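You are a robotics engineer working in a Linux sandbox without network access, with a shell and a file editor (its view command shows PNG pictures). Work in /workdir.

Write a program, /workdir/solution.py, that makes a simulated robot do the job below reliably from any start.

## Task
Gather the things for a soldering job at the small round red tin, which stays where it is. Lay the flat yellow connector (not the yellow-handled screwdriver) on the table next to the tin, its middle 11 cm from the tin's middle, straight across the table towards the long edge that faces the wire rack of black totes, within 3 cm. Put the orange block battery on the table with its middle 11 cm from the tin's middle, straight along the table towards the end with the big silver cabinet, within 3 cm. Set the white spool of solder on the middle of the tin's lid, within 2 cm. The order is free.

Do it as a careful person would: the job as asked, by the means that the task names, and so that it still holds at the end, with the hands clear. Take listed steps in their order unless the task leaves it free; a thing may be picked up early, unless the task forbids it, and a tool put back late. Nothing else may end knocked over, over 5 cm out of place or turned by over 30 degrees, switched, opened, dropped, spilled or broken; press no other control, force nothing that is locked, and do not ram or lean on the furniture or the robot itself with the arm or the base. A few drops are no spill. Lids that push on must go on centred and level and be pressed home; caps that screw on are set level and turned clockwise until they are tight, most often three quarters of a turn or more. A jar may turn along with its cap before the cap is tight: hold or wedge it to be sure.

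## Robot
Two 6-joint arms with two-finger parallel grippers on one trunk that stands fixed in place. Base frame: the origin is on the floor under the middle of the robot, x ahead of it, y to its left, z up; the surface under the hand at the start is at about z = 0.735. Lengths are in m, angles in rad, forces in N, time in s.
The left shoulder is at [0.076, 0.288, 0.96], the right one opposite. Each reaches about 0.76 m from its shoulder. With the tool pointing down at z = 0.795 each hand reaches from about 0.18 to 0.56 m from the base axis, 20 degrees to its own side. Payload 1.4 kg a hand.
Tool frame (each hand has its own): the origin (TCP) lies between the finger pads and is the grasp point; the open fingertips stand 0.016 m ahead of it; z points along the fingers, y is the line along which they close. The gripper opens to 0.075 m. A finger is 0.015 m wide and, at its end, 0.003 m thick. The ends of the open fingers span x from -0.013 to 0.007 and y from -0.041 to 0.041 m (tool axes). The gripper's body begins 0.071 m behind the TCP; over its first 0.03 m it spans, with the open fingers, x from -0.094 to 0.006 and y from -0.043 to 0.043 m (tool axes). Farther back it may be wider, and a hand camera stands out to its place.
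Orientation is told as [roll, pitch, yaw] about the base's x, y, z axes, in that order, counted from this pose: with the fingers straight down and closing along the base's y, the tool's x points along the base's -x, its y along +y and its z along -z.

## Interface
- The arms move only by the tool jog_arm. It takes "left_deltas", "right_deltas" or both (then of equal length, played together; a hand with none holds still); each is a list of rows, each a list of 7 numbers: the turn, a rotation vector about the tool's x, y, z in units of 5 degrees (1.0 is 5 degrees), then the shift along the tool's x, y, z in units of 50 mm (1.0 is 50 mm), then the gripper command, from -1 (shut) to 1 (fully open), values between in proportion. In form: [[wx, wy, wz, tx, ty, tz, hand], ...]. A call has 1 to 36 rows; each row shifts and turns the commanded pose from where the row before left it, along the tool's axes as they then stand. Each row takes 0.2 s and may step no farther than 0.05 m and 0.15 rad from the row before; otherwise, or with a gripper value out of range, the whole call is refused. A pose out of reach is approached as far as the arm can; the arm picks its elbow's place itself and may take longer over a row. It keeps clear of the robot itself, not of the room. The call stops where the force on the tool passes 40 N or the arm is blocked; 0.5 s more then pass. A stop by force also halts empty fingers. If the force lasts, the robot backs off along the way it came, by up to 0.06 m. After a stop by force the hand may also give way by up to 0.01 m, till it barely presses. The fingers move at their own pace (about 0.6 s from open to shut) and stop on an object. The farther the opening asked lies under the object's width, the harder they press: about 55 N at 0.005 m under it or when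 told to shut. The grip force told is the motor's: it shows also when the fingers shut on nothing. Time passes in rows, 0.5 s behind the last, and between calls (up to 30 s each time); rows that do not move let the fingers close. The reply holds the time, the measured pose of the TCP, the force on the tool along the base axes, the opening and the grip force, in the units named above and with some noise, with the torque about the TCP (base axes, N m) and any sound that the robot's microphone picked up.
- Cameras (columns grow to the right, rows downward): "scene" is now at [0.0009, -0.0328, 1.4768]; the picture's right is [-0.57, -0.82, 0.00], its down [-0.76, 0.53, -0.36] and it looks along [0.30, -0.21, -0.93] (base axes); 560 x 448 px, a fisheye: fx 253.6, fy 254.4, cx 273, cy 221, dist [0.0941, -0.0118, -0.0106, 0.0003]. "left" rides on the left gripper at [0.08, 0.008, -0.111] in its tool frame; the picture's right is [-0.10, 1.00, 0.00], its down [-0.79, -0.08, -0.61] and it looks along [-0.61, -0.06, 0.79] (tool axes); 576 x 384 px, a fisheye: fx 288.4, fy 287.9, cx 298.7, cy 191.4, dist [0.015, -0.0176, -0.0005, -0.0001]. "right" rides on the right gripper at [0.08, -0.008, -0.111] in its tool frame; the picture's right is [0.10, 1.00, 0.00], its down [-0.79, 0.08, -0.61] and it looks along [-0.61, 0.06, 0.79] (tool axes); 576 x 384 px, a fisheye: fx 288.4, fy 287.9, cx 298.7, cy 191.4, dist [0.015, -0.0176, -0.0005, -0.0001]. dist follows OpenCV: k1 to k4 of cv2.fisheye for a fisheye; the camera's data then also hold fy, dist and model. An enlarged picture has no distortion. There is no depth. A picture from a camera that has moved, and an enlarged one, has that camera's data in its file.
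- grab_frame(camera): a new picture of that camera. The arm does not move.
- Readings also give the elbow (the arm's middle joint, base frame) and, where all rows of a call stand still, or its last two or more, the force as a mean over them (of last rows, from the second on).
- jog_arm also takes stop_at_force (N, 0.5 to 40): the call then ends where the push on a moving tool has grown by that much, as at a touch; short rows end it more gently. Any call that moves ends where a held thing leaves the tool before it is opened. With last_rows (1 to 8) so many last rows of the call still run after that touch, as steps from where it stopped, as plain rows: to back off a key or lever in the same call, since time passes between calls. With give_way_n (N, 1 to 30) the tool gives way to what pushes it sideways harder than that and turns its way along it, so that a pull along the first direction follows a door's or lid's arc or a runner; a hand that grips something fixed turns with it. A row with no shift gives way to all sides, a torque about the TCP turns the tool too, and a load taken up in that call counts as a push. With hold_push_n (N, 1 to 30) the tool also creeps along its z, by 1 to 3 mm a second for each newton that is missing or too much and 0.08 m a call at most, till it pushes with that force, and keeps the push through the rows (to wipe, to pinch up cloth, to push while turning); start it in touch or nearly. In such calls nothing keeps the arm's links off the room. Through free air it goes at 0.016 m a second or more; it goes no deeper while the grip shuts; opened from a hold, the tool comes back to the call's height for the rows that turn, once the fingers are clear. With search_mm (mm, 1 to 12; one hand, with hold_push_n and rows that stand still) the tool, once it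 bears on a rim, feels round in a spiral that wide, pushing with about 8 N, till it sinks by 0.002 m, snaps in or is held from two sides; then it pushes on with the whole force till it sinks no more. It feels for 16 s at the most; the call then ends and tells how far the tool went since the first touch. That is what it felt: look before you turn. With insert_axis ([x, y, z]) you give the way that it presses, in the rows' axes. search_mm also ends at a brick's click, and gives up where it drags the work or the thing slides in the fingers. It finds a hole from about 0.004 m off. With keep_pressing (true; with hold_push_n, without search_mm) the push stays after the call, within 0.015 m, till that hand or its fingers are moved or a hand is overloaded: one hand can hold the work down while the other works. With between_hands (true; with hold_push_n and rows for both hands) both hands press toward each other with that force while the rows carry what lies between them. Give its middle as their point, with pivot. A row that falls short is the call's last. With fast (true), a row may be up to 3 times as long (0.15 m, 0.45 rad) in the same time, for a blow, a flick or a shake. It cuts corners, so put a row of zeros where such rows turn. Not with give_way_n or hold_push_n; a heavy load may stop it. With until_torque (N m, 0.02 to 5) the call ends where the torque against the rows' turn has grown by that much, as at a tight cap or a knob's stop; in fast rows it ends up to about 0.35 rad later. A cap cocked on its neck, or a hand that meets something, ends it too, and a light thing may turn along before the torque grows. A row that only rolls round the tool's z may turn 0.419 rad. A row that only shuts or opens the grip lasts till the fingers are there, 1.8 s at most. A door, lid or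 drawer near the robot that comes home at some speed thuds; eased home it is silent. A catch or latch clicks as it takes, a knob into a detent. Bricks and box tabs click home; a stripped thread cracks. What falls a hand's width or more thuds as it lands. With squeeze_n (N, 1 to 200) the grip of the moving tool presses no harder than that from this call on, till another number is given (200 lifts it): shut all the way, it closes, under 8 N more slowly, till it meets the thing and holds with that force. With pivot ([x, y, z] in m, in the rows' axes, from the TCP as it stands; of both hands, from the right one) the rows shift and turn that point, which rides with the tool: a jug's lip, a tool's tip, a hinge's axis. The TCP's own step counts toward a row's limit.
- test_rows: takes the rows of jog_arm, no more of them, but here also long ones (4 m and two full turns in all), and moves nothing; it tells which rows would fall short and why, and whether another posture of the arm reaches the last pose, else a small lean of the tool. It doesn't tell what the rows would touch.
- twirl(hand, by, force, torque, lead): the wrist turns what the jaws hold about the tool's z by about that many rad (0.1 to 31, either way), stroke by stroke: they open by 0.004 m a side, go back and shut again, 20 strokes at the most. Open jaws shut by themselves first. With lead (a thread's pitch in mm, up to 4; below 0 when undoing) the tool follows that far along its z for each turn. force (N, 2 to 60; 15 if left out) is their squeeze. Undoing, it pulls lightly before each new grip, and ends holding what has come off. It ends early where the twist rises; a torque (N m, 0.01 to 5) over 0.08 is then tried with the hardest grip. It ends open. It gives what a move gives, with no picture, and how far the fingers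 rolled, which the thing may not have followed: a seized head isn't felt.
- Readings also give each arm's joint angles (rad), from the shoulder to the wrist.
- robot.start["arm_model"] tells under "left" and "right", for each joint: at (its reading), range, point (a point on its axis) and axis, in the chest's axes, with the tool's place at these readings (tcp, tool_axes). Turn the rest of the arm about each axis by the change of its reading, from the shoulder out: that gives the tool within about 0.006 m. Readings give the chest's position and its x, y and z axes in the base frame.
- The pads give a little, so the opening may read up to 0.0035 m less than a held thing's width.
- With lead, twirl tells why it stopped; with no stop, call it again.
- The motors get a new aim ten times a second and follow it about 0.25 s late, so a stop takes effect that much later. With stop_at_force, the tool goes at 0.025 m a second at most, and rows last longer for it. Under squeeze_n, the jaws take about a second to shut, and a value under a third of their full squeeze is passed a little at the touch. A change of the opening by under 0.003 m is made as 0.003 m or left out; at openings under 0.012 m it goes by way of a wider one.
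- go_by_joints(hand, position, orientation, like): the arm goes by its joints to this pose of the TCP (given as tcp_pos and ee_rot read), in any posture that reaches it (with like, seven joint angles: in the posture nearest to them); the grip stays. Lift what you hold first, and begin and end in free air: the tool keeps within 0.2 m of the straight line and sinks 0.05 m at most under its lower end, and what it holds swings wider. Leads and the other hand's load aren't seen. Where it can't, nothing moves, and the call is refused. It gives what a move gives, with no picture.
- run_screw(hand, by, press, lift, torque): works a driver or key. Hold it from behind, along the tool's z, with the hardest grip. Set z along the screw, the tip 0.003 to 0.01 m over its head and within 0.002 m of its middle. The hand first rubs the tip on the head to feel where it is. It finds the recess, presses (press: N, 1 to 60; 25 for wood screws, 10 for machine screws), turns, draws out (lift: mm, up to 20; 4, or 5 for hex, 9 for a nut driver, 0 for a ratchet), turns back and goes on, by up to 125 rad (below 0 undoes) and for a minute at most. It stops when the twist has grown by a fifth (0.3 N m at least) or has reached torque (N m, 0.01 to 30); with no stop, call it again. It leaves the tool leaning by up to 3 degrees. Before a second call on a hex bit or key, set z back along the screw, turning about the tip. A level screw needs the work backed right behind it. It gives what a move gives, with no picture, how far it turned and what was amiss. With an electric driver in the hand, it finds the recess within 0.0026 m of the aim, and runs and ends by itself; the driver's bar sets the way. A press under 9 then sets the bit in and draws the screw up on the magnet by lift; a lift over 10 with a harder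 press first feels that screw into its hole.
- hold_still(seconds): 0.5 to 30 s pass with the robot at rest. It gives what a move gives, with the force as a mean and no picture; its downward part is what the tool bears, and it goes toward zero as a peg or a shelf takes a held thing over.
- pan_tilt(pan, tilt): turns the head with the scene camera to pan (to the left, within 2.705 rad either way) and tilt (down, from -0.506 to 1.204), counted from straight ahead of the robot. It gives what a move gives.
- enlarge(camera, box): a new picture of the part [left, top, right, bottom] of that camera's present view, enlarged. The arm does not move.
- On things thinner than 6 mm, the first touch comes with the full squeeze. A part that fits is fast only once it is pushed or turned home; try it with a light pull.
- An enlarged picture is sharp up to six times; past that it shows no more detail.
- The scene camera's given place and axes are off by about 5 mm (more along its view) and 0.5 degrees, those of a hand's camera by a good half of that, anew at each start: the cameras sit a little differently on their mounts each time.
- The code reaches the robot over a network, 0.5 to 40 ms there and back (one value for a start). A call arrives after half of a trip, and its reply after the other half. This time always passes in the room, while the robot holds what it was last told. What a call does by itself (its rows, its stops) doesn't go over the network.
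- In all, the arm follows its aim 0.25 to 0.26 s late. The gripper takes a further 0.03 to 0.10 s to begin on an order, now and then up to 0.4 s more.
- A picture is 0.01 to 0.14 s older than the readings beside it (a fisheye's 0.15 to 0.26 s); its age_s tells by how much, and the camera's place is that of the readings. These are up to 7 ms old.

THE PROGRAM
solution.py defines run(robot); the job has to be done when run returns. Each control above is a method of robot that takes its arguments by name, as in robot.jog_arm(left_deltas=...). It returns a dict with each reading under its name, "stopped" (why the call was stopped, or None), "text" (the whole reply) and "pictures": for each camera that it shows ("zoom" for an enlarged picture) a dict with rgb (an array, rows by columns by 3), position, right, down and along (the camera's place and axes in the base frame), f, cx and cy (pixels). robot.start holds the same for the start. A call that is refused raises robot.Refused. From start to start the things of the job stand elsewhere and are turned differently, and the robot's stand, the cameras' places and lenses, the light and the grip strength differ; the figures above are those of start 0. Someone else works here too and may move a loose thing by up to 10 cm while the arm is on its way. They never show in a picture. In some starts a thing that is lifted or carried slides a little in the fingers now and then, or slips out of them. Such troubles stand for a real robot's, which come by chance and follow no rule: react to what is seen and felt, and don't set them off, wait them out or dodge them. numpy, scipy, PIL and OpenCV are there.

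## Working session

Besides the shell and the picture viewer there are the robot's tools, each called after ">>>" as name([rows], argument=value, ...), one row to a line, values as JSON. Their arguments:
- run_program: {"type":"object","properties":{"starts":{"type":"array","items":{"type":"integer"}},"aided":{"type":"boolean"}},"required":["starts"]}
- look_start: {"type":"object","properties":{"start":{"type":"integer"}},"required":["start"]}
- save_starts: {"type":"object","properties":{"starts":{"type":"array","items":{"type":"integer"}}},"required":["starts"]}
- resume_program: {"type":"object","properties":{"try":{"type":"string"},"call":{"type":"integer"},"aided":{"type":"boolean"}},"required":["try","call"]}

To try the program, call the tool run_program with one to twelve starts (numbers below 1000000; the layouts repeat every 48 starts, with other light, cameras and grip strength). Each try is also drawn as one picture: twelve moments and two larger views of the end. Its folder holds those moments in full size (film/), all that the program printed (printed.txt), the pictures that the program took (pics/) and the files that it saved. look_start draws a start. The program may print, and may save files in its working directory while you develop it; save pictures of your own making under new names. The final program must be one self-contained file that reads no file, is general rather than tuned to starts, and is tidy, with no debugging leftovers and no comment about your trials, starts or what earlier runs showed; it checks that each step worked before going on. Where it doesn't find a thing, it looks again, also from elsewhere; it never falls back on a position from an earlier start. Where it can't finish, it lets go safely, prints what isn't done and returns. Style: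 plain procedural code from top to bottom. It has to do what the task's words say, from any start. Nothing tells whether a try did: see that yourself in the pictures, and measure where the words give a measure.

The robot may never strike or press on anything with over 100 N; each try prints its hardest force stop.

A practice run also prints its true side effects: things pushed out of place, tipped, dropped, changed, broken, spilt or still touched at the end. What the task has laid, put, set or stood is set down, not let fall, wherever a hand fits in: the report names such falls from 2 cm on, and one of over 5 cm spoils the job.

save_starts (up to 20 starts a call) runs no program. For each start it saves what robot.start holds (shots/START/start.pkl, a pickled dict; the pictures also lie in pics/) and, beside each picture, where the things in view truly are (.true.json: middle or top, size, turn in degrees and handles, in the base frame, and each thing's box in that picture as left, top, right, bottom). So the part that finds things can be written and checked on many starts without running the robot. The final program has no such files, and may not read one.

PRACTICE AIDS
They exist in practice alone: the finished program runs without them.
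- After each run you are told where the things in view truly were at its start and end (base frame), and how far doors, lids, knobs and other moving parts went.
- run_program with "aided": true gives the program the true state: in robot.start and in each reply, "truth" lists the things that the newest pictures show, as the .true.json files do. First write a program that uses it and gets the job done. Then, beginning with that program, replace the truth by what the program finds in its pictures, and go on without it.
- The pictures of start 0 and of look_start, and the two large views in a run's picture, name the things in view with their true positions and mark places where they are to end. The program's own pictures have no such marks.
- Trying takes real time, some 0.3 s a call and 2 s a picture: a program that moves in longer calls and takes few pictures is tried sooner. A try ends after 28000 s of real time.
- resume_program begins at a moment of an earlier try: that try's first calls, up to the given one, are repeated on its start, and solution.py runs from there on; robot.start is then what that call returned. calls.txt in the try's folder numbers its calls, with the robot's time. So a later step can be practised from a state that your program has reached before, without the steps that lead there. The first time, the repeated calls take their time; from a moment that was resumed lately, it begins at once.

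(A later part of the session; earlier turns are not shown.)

```bash
cd /workdir; ls; wc -l src/*; cat src/a_head.py src/f_job.py
```

```text
build.py
cal1.py
camerr.py
col.py
dev.py
e1.py
e2.py
ed.py
explib.py
farplan.py
grid.py
hv.py
kin.py
lg.py
nt.sh
nt2.sh
off.py
pics
raw.py
rep.py
res.py
runs
sg.py
shots
solution.py
src
src_before_far
st1.py
start0
sv.py
t1.py
t10.py
t11.py
t12.py
t13.py
t14.py
t15.py
t16.py
t17.py
t18.py
t19.py
t2.py
t20.py
t21.py
t22.py
t23.py
t24.py
t3.py
t30.py
t31.py
t32.py
t4.py
t40.py
t41.py
t42.py
t43.py
t44.py
t45.py
t5.py
t6.py
t7.py
t8.py
t9.py
tab.py
unused.py
vis0.py
x_data.py
x_drag.py
x_drag2.py
x_look.py
x_sing.py
x_sink.py
x_survey.py
  275 src/a_head.py
  298 src/b_vision.py
  177 src/c_motion.py
  289 src/d_survey.py
  222 src/e_plan.py
  364 src/f_job.py
  135 src/z_dev.py
 1760 total
"""Gather a connector, a battery and a spool of solder at the red tin.

The head camera finds the things, the table's edge, the rack and the height of
the clutter. Each thing is then moved by the grip that keeps the most room
round the hand; the hand's camera corrects the arm's readings on the way, and
the head camera checks the result. Lengths are in m and angles in rad.
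"""
from contextlib import suppress
from itertools import product
from types import SimpleNamespace

import cv2
import numpy as np
from scipy import ndimage, signal
from scipy.spatial.transform import Rotation

TABLE = 0.735
BESIDE_TIN = 0.11
UP = np.array([0.0, 0.0, 1.0])
DEGREE = np.pi / 180


# ---------------------------------------------------------------- geometry

def turned(axis, angle):
    """Rotation matrices about a base axis, for one angle or an array of them."""
    angle = np.asarray(angle, float)
    vectors = angle.reshape(-1, 1) * np.eye(3)["xyz".index(axis)]
    return Rotation.from_rotvec(vectors).as_matrix().reshape(angle.shape + (3, 3))


def matrix(vector):
    return Rotation.from_rotvec(vector).as_matrix()


def vector(rotation):
    return Rotation.from_matrix(rotation).as_rotvec()


def level(angle):
    """Level unit vectors at these bearings."""
    return np.stack([np.cos(angle), np.sin(angle), 0 * np.asarray(angle)], -1)


def bearing_of(way):
    return np.arctan2(way[..., 1], way[..., 0])


def length(way):
    return np.linalg.norm(way, axis=-1)


def apart(a, b):
    """Level distance between points."""
    return length((a - b)[..., :2])


def carried(pose, points):
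    """Points given in the frame of a pose, or of several, in the base frame."""
    position, axes = pose
    return position[..., None, :] + points @ np.swapaxes(axes, -1, -2)


def corners(size):
    return np.array(list(product((-0.5, 0.5), repeat=3))) * np.asarray(size)


def ring(radius, height):
    return radius * level(np.arange(32) * np.pi / 16) + height * UP


def block(size, rounding, height=0.0):
    """Points on a box with rounded edges."""
    ways = np.array(list(product((0, 1), repeat=3))[1:], float)
    ways /= np.linalg.norm(ways, axis=1, keepdims=True)
    eighth = np.array(size) / 2 - rounding + rounding * ways
    return (corners(2)[:, None] * eighth).reshape(-1, 3) + height * UP


def picked(pose, index):
    return pose[0][index], pose[1][index]


def box_distance(points, middle, axes, size):
    beyond = np.abs((points - middle) @ axes) - np.asarray(size) / 2
    return length(np.maximum(beyond, 0)) + np.minimum(beyond.max(-1), 0)


# -------------------------------------------------------------- the things

SIZE = {"spool": np.array([0.058, 0.058, 0.031]),
        "tin": np.array([0.054, 0.054, 0.059]),
        "battery": np.array([0.026, 0.017, 0.048]),
        "connector": np.array([0.074, 0.026, 0.022])}
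ROUND = ("tin", "spool")

# Convex parts whose rims bound the colour of each thing in a picture.
PARTS = {"tin": [np.r_[ring(0.025, -0.0295), ring(0.025, 0.02)],
                 np.r_[ring(0.0267, 0.018), ring(0.0267, 0.0285), ring(0.026, 0.0295)]],
         "spool": [np.r_[ring(0.029, 0.0155), ring(0.029, 0.0135)],
                   np.r_[ring(0.029, -0.0155), ring(0.029, -0.0135)],
                   ring(0.009, 0.0155)],
         "battery": [block((0.0254, 0.0167, 0.0455), 0.0016, -0.00125),
                     block((0.0254, 0.0167, 0.002), 0.001, 0.0205)],
         "connector": [block(SIZE["connector"], 0.0045)]}

# The ways each thing can rest; the first is the proper one.
RESTS = {"tin": [np.eye(3)],
         "spool": [np.eye(3), turned("y", np.pi / 2)],
         "battery": [np.eye(3), turned("y", np.pi / 2), turned("y", np.pi / 2) @ turned("z", np.pi / 2)],
         "connector": [np.eye(3)]}


def new_thing(kind, middle, axes):
    return SimpleNamespace(kind=kind, middle=np.array(middle, float), axes=axes)


def extent(thing, way):
    """The thing's size along a direction."""
    own = np.abs(np.einsum("...i,...ij->...j", way, thing.axes))
    if thing.kind in ROUND:
        return SIZE[thing.kind][0] * length(own[..., :2]) + SIZE[thing.kind][2] * own[..., 2]
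    return own @ SIZE[thing.kind]


def upright(thing):
    return abs(thing.axes[2, 2]) > 0.9


def surface(thing):
    return np.concatenate(PARTS[thing.kind]) @ thing.axes.T + thing.middle


def thing_distance(points, thing):
    if thing.kind not in ROUND:
        return box_distance(points, thing.middle, thing.axes, SIZE[thing.kind])
    own = (points - thing.middle) @ thing.axes
    flat = np.stack([np.hypot(own[..., 0], own[..., 1]), 0 * own[..., 1], own[..., 2]], -1)
    return box_distance(flat, 0, np.eye(3), SIZE[thing.kind])


# ------------------------------------------------------------------ the arms

SIDE = {"left": 1.0, "right": -1.0}
SHOULDER = {hand: np.array([0.06, 0.3 * side, 0.96]) for hand, side in SIDE.items()}
SHOULDER_OFFSET, UPPER_ARM, WRIST_LINK = 0.02, 0.264, 0.074
FOREARM, FOREARM_BEND = np.hypot(0.245, 0.06), np.arctan2(0.06, 0.245)
WRIST_TO_TCP = np.array([0.044, 0.0, 0.1663])
FINGERS_DOWN = np.diag([-1.0, 1.0, -1.0])
PARKED = np.array([0.0, -0.05, 0.0, 1.3, 0.0, np.pi / 2, 0.0])
INWARD = 0.4
LOWEST = np.array([-2.583, -1.536, -np.inf, 0.035, -1.536, 0.035, -2.059])
HIGHEST = np.array([3.019, 2.059, np.inf, 3.054, 1.536, 3.107, 2.059])
WIDEST = 0.075

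# The plate that carries the arms, and the shoulders on it: middle and size.
PLATE = (np.array([0.04, 0.0, 0.878]), np.array([0.22, 0.82, 0.03]))
BODY = [PLATE] + [(place - 0.01 * UP, np.array([0.1, 0.1, 0.11])) for place in SHOULDER.values()]
CLEAR_OF_PLATE = 0.23


def joints_for(hand, position, axes):
    """Joint angles for TCP poses, and how much reach each leaves to spare."""
    side = SIDE[hand]
    across, along = axes[..., 0], axes[..., 2]
    wrist = position - axes @ WRIST_TO_TCP - SHOULDER[hand]
    bearing = bearing_of(wrist)
    outward = level(bearing)
    pitch = np.arctan2(-along[..., 2], (along * outward).sum(-1))
    swing = np.arcsin(np.clip((along * np.cross(UP, outward)).sum(-1), -1, 1))
    out = np.hypot(wrist[..., 0], wrist[..., 1]) - SHOULDER_OFFSET - WRIST_LINK * np.cos(pitch)
    up = wrist[..., 2] + WRIST_LINK * np.sin(pitch)
    span = np.hypot(out, up)
    elbow = np.arccos(np.clip((span ** 2 - UPPER_ARM ** 2 - FOREARM ** 2) / (2 * UPPER_ARM * FOREARM), -1, 1))
    lean = np.arctan2(out, up) - np.arctan2(FOREARM * np.sin(elbow), UPPER_ARM + FOREARM * np.cos(elbow))
    unrolled = -np.sin(pitch)[..., None] * outward - np.cos(pitch)[..., None] * UP
    roll = np.arctan2((np.cross(unrolled, across) * along).sum(-1), (unrolled * across).sum(-1))
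    wrist_pitch = pitch - lean - elbow - FOREARM_BEND + np.pi / 2
    joints = [-side * bearing, lean, 0 * lean, elbow + FOREARM_BEND, wrist_pitch, np.pi / 2 + side * swing, -side * roll]
    return np.stack(joints, -1), UPPER_ARM + FOREARM - span


def pose_for(hand, joints):
    """TCP poses for joint angles, and points along the arm from the shoulder to the wrist."""
    side = SIDE[hand]
    outward = level(-side * joints[..., 0])

    def dipped(angle):
        return np.cos(angle)[..., None] * outward - np.sin(angle)[..., None] * UP

    forearm_pitch = joints[..., 1] + joints[..., 3] - np.pi / 2
    pitch = forearm_pitch + joints[..., 4]
    shoulder = SHOULDER[hand] + SHOULDER_OFFSET * outward
    elbow = shoulder + UPPER_ARM * dipped(joints[..., 1] - np.pi / 2)
    forearm_end = elbow + FOREARM * dipped(forearm_pitch - FOREARM_BEND)
    wrist = forearm_end + WRIST_LINK * dipped(pitch)
    swing, roll = side * (joints[..., 5:6] - np.pi / 2), -side * joints[..., 6:7]
    along = np.cos(swing) * dipped(pitch) + np.sin(swing) * np.cross(UP, outward)
    unrolled = dipped(pitch + np.pi / 2)
    across = np.cos(roll) * unrolled + np.sin(roll) * np.cross(along, unrolled)
    axes = np.stack([across, np.cross(along, across), along], -1)
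    links = [shoulder + part * (elbow - shoulder) for part in (0.4, 0.7, 1.0)]
    links += [elbow + part * (forearm_end - elbow) for part in (0.25, 0.5, 0.75, 1.0)]
    links += [wrist, wrist - 0.05 * unrolled]
    return wrist + axes @ WRIST_TO_TCP, axes, np.stack(links, -2)


def tool_axes(heading, tilt, bank=0.0):
    """Fingers tilted from straight down toward a heading, their closing line banked."""
    return turned("z", heading) @ turned("x", bank) @ turned("y", -np.asarray(tilt)) @ FINGERS_DOWN


def within_reach(hand, position, axes, reserve=0.0):
    """The poses, drawn in toward the shoulder where the elbow would have to straighten."""
    for _ in range(4):
        joints, spare = joints_for(hand, position, axes)
        position = position + np.minimum(spare - 0.002 - reserve, 0)[..., None] * level(-SIDE[hand] * joints[..., 0])
    return position, axes


def risen(hand, position, axes, rise):
    """The poses raised. Near the plate they also move ahead, and they keep the elbow from snapping through."""
    ahead = np.minimum(CLEAR_OF_PLATE - position[..., :1], rise - 0.025).clip(0)
    return within_reach(hand, position + rise * UP + ahead * level(0.0), axes, reserve=0.12 * np.squeeze(rise))


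def in_range(joints):
    return np.clip(joints, LOWEST + 0.03, HIGHEST - 0.03)


def joint_path(hand, *stations):
    """TCP poses along straight lines between sets of joint angles, closer together where each line ends."""
    stations, legs = in_range(stations), []
    for start, end in zip(stations, stations[1:]):
        parts = np.sin(np.linspace(0, np.pi / 2, int(np.abs(end - start).max() / 0.045) + 2)[1:, None])
        legs.append(start + parts * (end - start))
    return pose_for(hand, np.concatenate(legs))[:2]


def straight_path(hand, start, end, pace):
    """TCP poses on the straight way to an end, spaced by the pace, and closer where a joint has far to turn."""
    twist = vector(start[1].T @ end[1])
    parts = np.linspace(0, 1, 201)[:, None]
    way = start[0] + parts * (end[0] - start[0]), start[1] @ matrix(parts * twist)
    turning = np.abs(np.diff(joints_for(hand, *way)[0], axis=0)).max(1)
    effort = np.maximum(max(length(end[0] - start[0]), length(twist) / 3, 1e-6) / 200, turning / 5).cumsum()
    marks = np.linspace(0, effort[-1], int(effort[-1] / pace) + 2)[1:]
    return picked(way, 1 + np.searchsorted(effort, marks).clip(0, 199))


def finger_points(opening, side):
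    """Points on one finger, in the tool frame."""
    # From the tip back: z, the x of the slanted edge, and the thickness.
    sections = np.array([(0.016, -0.005, 0.003), (0.004, -0.014, 0.006), (-0.01, -0.024, 0.01), (-0.025, -0.035, 0.015),
                         (-0.04, -0.047, 0.02), (-0.056, -0.062, 0.027), (-0.066, -0.09, 0.031)])
    sections = np.r_[sections, (sections[:4] + sections[1:5]) / 2]
    shut = np.array([[x, side * y, z] for z, back, thick in sections
                     for x in (0.005, back / 2, back) for y in (0.0, thick)])
    return shut + np.multiply.outer(opening, [0, side / 2, 0])[..., None, :]


def both_fingers(opening):
    return np.concatenate([finger_points(opening, side) for side in (1, -1)], -2)


def hand_points(hand):
    """Points on the gripper's body and on its camera, in the tool frame."""
    lens = np.array([0.08, 0.008 * SIDE[hand], -0.111])
    look = turned("y", -0.657)
    cube = np.array(list(product((-0.012, 0, 0.012), (-0.013, 0, 0.013), (-0.027, -0.003)))) @ look.T + lens
    stalk = [[x, lens[1] * x / lens[0] + y, -0.114] for x in (0.015, 0.035, 0.055, 0.07) for y in (-0.005, 0.005)]
    rack = list(product([0.007], np.linspace(-0.04, 0.04, 9), [-0.058]))
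    rail = list(product(np.linspace(-0.094, 0.006, 6), np.linspace(-0.045, 0.045, 5), [-0.071]))
    behind = list(product((-0.094, -0.044, 0.006), (-0.045, 0, 0.045), [-0.1]))
    return np.r_[cube, stalk, rack, rail, behind]


# ---------------------------------------------- looking with the hand's camera

GOOD_FIT = 0.45


def hand_close_up(cell, hand, thing, radius):
    """A close picture of where a thing should be, or None if that is out of the camera's view."""
    camera = hand_camera(cell, hand)
    return enlarged(cell, hand, camera, thing.middle, radius) if in_view(camera, thing.middle, 20) else None


def close_outlines(close, thing, within, hidden):
    found = outlines(close, thing.kind, thing.middle, within, hidden)
    return found + (edge_outlines(close, thing, hidden) if thing.kind in ("spool", "battery") else [])


def hand_fit(sights, pivot, doubt, start):
    """The hand's shift and turn and the loose thing's slide that explain these (outline, thing) pairs."""
    def corrected(values):
        turn = matrix(values[3:6])
        return [(SimpleNamespace(**{**vars(outline), "rim": outline.rim @ turn.T,
                                    "camera": moved_camera(outline.camera, values[:3], turn, pivot)}),
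                 thing if thing.kind == "tin" else shifted(thing, values[6:])) for outline, thing in sights]

    spread = np.array([0.011] * 3 + [3.3 * DEGREE] * 3 + [0.005, 0.005, 8 * DEGREE]) * doubt
    values = best_fit(lambda trial: [rim_gaps(outline.camera["position"], outline.rim, thing)
                                     for outline, thing in corrected(trial)], spread, start)
    draw_fit(corrected(values))  #dev
    score = min(match(*sight, strictness=2 * doubt ** 2) for sight in corrected(values))
    return SimpleNamespace(sights=sights, values=values, score=score - (length(values / spread) / 5) ** 4)


def best_sight(found, thing, pivot, doubt):
    """The best fit of a thing to one of these outlines, or None. From afar a battery's turn can be mistaken."""
    turns = [0, np.pi / 2] if thing.kind == "battery" and upright(thing) and doubt == 1 else [0]
    fits = []
    for outline, turn in product(found, turns):
        guess = shifted(thing, [0, 0, turn])
        offset = guess.middle - outline.camera["position"]
        for shift in np.zeros(3), offset - length(offset) * likeliest_ray(outline, guess):
            fits.append(hand_fit([(outline, guess)], pivot, doubt, np.r_[shift, np.zeros(6)]))
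    say('  saw', thing.kind, *[(round(float(f.score), 2), f.sights[0][0].shows, f.values * UNITS) for f in sorted(fits, key=lambda f: -f.score)[:1]], level=1)  #dev
    return max(fits, key=lambda fit: fit.score, default=None)


def sight_of(cell, hand, thing, doubt):
    """Look at a thing with the hand's camera. Gives a fit or None, and whether the thing should have shown."""
    close = hand_close_up(cell, hand, thing, 0.07)
    if close is None:
        return None, False
    pivot, camera, best = true_pose(cell, hand)[0], close, None
    for _ in range(2):
        hidden = behind_arms(cell, close) | behind_others(cell, camera, thing.kind, thing.middle)
        keep_sight(close, thing, hidden, 0.03, true_pose(cell, hand))  #dev
        fit = best_sight(close_outlines(close, thing, 0.045, hidden), thing, pivot, doubt)
        if fit and fit.score > (best.score if best else GOOD_FIT):
            best = fit
        if not fit or not 0.1 < fit.score < 0.85:
            break
        # What stands in front of the thing shifts along with it.
        camera = moved_camera(close, fit.values[:3], matrix(fit.values[3:6]), pivot)
    return best, share(hidden, silhouette(camera, shape_of(thing))) < 0.4


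def correct_hand(cell, hand, kinds, doubt, settling=0.5):
    """Correct the hand's error, and a loose thing's place, by what its camera sees.

    Tells whether the first of the things is as expected: seen or, on a later look, hidden.
    """
    cell.readings = cell.robot.hold_still(seconds=settling)
    best, in_sight = sight_of(cell, hand, cell.things[kinds[0]], doubt)
    if not best:
        say('  unseen', kinds[0], 'in sight' if in_sight else 'hidden', level=1)  #dev
        return doubt < 1 and not in_sight
    other = sight_of(cell, hand, cell.things[kinds[1]], doubt)[0] if kinds[1:] else None
    if other:
        start = np.r_[other.values[:6], best.values[6:] + np.r_[(other.values - best.values)[:2], 0]]
        both = hand_fit(best.sights + other.sights, true_pose(cell, hand)[0], doubt, start)
        say('  both', round(both.score, 2), both.values * UNITS, level=1)  #dev
        if both.score < 0.2 and min(best.score, other.score) > 0.8:
            return False
        best = both if both.score > GOOD_FIT else best
    thing, (shift, turn) = best.sights[0][1], cell.error[hand]
    cell.error[hand] = shift + best.values[:3], matrix(best.values[3:6]) @ turn
    cell.things[thing.kind] = thing if thing.kind == "tin" else shifted(thing, best.values[6:])
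    say('  error', cell.error[hand][0] * 1000, vector(cell.error[hand][1]) / DEGREE, level=1)  #dev
    return True


def measured_hold(cell, hand, hold):
    """The hold as the hand's camera shows it; a thing may have turned or slid in the fingers."""
    cell.readings = cell.robot.hold_still(seconds=0.5)
    pose = true_pose(cell, hand)
    close = hand_close_up(cell, hand, held_thing(hold, pose), 0.06)
    if close is None:
        return hold

    def slid(values):
        turn = matrix(values[3:])
        return new_thing(hold.kind, PAD + values[:3] + turn @ (hold.middle - PAD), turn @ hold.axes)

    # The fingers tend to square a thing up, and it may swing about the line between them.
    squared = np.r_[0, 0, 0, np.cross(closing_line(hold), [0, 1, 0])]
    guesses = [np.zeros(6), squared] + [np.r_[0, 0, 0, 0, swing * DEGREE, 0] for swing in (-15, 15)]
    spread = np.array([0.006, 0.003, 0.006, 6 * DEGREE, 8 * DEGREE, 6 * DEGREE])
    best, best_score = hold, GOOD_FIT - 0.05
    keep_sight(close, held_thing(hold, pose), behind_arms(cell, close), 0.02, pose)  #dev
    for outline, guess in product(close_outlines(close, held_thing(hold, pose), 0.035, behind_arms(cell, close)), guesses):
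        values = guess + best_fit(lambda trial: [rim_gaps(close["position"], outline.rim,
                                                          held_thing(slid(guess + trial), pose))], spread)
        score = match(outline, held_thing(slid(values), pose), 1.0) - 0.08 * min(length(values / spread), 3)
        draw_fit([(outline, held_thing(slid(values), pose))])  #dev
        say('  hold', round(score, 2), values * UNITS[:6], level=1)  #dev
        if score > best_score:
            best, best_score = slid(values), score
    say('  held at', describe(cell, held_thing(best, pose)), true_height(held_thing(best, pose)), round(best_score, 2), level=1)  #dev
    return best


# ------------------------------------------------------------ moving a thing

def holding(cell, hand):
    return cell.opening[hand] == 0 and grip_width(cell, hand) > 0.008


def check_grip(cell, hand, kind):
    if not holding(cell, hand):
        raise Setback(f"the {kind} is not in the fingers")


def grip_pose(cell, plan):
    return pose_on(cell.things[plan.hold.kind], plan.hold)


def look_at(cell, plan, doubt):
    kind = plan.hold.kind
    if not any(correct_hand(cell, plan.hand, [kind, "tin"], doubt, settling) for settling in (0.5, 3.0)):
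        raise Setback(f"the {kind} is not where it was")


def renew(cell, plan):
    """Plan the grip anew with what the hand's camera has shown."""
    renewed = best_plan(cell, cell.things[plan.hold.kind], plan.spot, [plan.hand], true_pose(cell, plan.hand)[1])
    if renewed is None:
        raise Setback(f"there is no room to grip the {plan.hold.kind}")
    plan.grip, plan.hold, plan.opening = renewed.grip, renewed.hold, renewed.opening


def hover(cell, plan):
    """Bring the open fingers over a thing, looking on the way.

    The hand's error changes as the arm stretches, so a grip that proves to be too far out is planned anew.
    """
    hand = plan.hand

    def far():
        return backed(cell, hand, grip_pose(cell, plan), FAR_LOOK)

    def near():
        return raised(cell, hand, grip_pose(cell, plan), NEAR_LOOK)

    travel(cell, hand, way_in(cell, hand, far()))
    look_at(cell, plan, 1)
    renew(cell, plan)
    if miss_of(cell, hand, far()) > 0.03:
        travel(cell, hand, [joints_at(cell, hand, far())], 0.02)
        look_at(cell, plan, 0.7)
    ease(cell, hand, near(), 0.005)
    look_at(cell, plan, 0.7)
    if spare_reach(cell, hand, grip_pose(cell, plan)) < STRETCHED:
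        retreat = far()
        renew(cell, plan)
        if miss_of(cell, hand, near()) > 0.03:
            travel(cell, hand, [joints_at(cell, hand, pose) for pose in (retreat, far(), near())], 0.02)
            look_at(cell, plan, 0.7)
    set_opening(cell, hand, plan.opening)
    ease(cell, hand, raised(cell, hand, grip_pose(cell, plan), LAST_LOOK), 0.004)
    look_at(cell, plan, 0.4)


def lower_round(cell, plan):
    """Lower the open fingers round a thing. A stretched arm swings, so its hand is rested lightly on the table."""
    hand, pose = plan.hand, grip_pose(cell, plan)
    height = min(heights_of(hand, pose, plan.opening))
    ease(cell, hand, raised(cell, hand, pose, 0.012), 0.004)
    if spare_reach(cell, hand, pose) > 1.5 * STRETCHED or height > 0.01:
        ease(cell, hand, pose, 0.003)
    else:
        position, axes = cell.command[hand]
        jog(cell, hand, [within_reach(hand, position - (0.02 + height) * UP, axes)], 0.003, settling=3)
    say('  lowered', (true_pose(cell, hand)[0] - pose[0]) * 1000, 'height', height * 1000, 'spare', spare_reach(cell, hand, pose) * 1000, cell.readings[hand + "_force"], level=1)  #dev


def pick_up(cell, plan):
    hand, kind = plan.hand, plan.hold.kind
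    plan.grip = true_pose(cell, hand)
    plan.hold = pinched(hold_of(cell.things[kind], plan.grip))
    set_opening(cell, hand, 0)
    say('  grip', grip_width(cell, hand), cell.readings[hand + '_grasp_force'], level=1)  #dev
    check_grip(cell, hand, kind)
    lift(cell, hand, 0.04)
    check_grip(cell, hand, kind)


def carry(cell, hand, hold, end):
    """Carry the held thing till it is over its place at this TCP pose."""
    over, cost = best_carry(cell, hand, hold, true_pose(cell, hand), end)
    if not np.isfinite(cost):
        raise Setback(f"there is no way to carry the {hold.kind}")
    travel(cell, hand, [joints_at(cell, hand, pose) for pose in over], 0.02)
    check_grip(cell, hand, hold.kind)


def deliver(cell, plan):
    """Carry the held thing to its spot and lower it till it rests there."""
    hand, kind = plan.hand, plan.hold.kind

    def placing():
        plan.hold = measured_hold(cell, hand, plan.hold)
        end, cost = best_placing(cell, hand, plan.hold, plan.spot, plan.opening, true_pose(cell, hand))
        say('  placing', round(cost, 2), tell_pose(end), level=1)  #dev
        if not np.isfinite(cost):
            raise Setback(f"there is no room to set the {kind} down")
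        return end

    end = placing()
    carry(cell, hand, plan.hold, end)
    cell.things[kind] = held_thing(plan.hold, true_pose(cell, hand))
    correct_hand(cell, hand, ["tin"], 0.7)
    end = placing()
    ease(cell, hand, raised(cell, hand, end, 0.04), 0.005)
    ease(cell, hand, raised(cell, hand, end, 0.018), 0.003)
    touched = sink(cell, hand, 0.06)
    check_grip(cell, hand, kind)
    say('  touch', (true_pose(cell, hand)[0] - end[0]) * 1000, level=1)  #dev
    if not touched:
        raise Setback(f"the {kind} found nothing to rest on")


def put_back(cell, plan):
    """Lower the held thing where it came from or, if the way there is blocked, where it is."""
    with suppress(Setback):
        carry(cell, plan.hand, plan.hold, plan.grip)
        ease(cell, plan.hand, raised(cell, plan.hand, plan.grip, 0.03), 0.005)
    with suppress(Setback):
        if holding(cell, plan.hand):
            sink(cell, plan.hand, 0.25)


def withdraw(cell, plan):
    """Let go, and take the hand up and away."""
    hand = plan.hand
    with suppress(Setback):
        if holding(cell, hand):
            cell.things[plan.hold.kind] = held_thing(plan.hold, true_pose(cell, hand))
            set_opening(cell, hand, plan.opening)
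        lift(cell, hand, 0.08)
    cell.opening[hand] = WIDEST
    park(cell, hand)


def move_thing(cell, plan):
    """Try to move a thing as planned. Either way, the hand ends empty and parked."""
    try:
        hover(cell, plan)
        lower_round(cell, plan)
        pick_up(cell, plan)
        deliver(cell, plan)
    except Setback as setback:
        print(f"Setback: {setback}.")
        say('SETBACK', setback)  #dev
        cell.failed.append(plan)
        if holding(cell, plan.hand):
            put_back(cell, plan)
    withdraw(cell, plan)


# ------------------------------------------------------------------- the job

TOLERANCE = {"connector": 0.03, "battery": 0.03, "spool": 0.02}
WELL_WITHIN = 2 / 3
MOST_MOVES = 16


def spot_for(cell, kind):
    """The point that a thing is to rest on. Seen from the table, the cabinet is to the right of the rack."""
    under_tin = np.r_[cell.things["tin"].middle[:2], TABLE]
    return under_tin + {"connector": BESIDE_TIN * cell.toward_rack,
                        "battery": BESIDE_TIN * np.cross(cell.toward_rack, UP),
                        "spool": SIZE["tin"][2] * UP}[kind]


def in_place(cell, kind, part=1.0):
    """Whether a thing was last seen within this part of its tolerance."""
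    if kind not in cell.things or "tin" not in cell.things:
        return False
    thing = cell.things[kind]
    foot = thing.middle - extent(thing, UP) / 2 * UP
    say('  off', kind, (foot - spot_for(cell, kind)) * 1000, level=1)  #dev
    return length(foot - spot_for(cell, kind)) < part * TOLERANCE[kind]


def next_plan(cell, kinds):
    """The easiest move. If no thing can go straight to its spot, one goes part of the way.

    The spool could be knocked off the tin, so it goes last unless it is in the way or the others keep failing.
    """
    others = [kind for kind in kinds if kind != "spool" and sum(plan.hold.kind == kind for plan in cell.failed) < 4]
    crowded = [place for kind in others for place in (cell.things[kind].middle, spot_for(cell, kind))]
    in_the_way = "spool" in kinds and any(apart(cell.things["spool"].middle, place) < 0.09 for place in crowded)
    for part, group in product((1.0, 0.5, 0.3, 0.7), (kinds if in_the_way else others, kinds)):
        plans = []
        for kind in group:
            thing, spot = cell.things[kind], spot_for(cell, kind)
            if part < 1:
                spot = np.r_[(thing.middle + part * (spot - thing.middle))[:2], TABLE]
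            plan = best_plan(cell, thing, spot, SIDE)
            if plan and plan.cost < 2:
                return plan
            plans += [plan] if plan else []
        if plans:
            return min(plans, key=lambda plan: plan.cost)
    return None


def get_bearings(cell):
    """Clear the head's view, and find the tin and which way the table lies."""
    for hand in sorted(SIDE, key=lambda hand: abs(cell.command[hand][0][1])):
        swing_in(cell, hand)
        park(cell, hand)
    if survey(cell, ["tin"]):
        raise Setback("the tin was not found")
    ahead = bearing_of(cell.things["tin"].middle)
    cell.home_pan = ahead - np.copysign(STEREO_PAN / 2, ahead)
    cell.toward_rack = find_rack(cell)


def gather(cell):
    """Look, and move one thing, till the look shows all of them well within their tolerance."""
    for moves in range(MOST_MOVES + 1):
        if "tin" in survey(cell, SIZE):
            raise Setback("the tin was not found")
        kinds = [kind for kind in TOLERANCE if kind in cell.things and not in_place(cell, kind, WELL_WITHIN)]
        if not kinds or moves == MOST_MOVES:
            return
        map_clutter(cell)
        plan = next_plan(cell, kinds)
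        if plan is None:
            raise Setback(f"there is no safe way to move the {' or the '.join(kinds)}")
        move_thing(cell, plan)


def run(robot):
    cell = new_cell(robot)
    try:
        get_bearings(cell)
        gather(cell)
    except (Setback, robot.Refused) as setback:
        print(f"Stopped: {setback}.")
        say('STOPPED', setback)  #dev
    undone = [kind for kind in TOLERANCE if cell.toward_rack is None or not in_place(cell, kind)]
    print(f"Not done: {', '.join(undone)}." if undone else "The connector, the battery and the spool are in place.")
```

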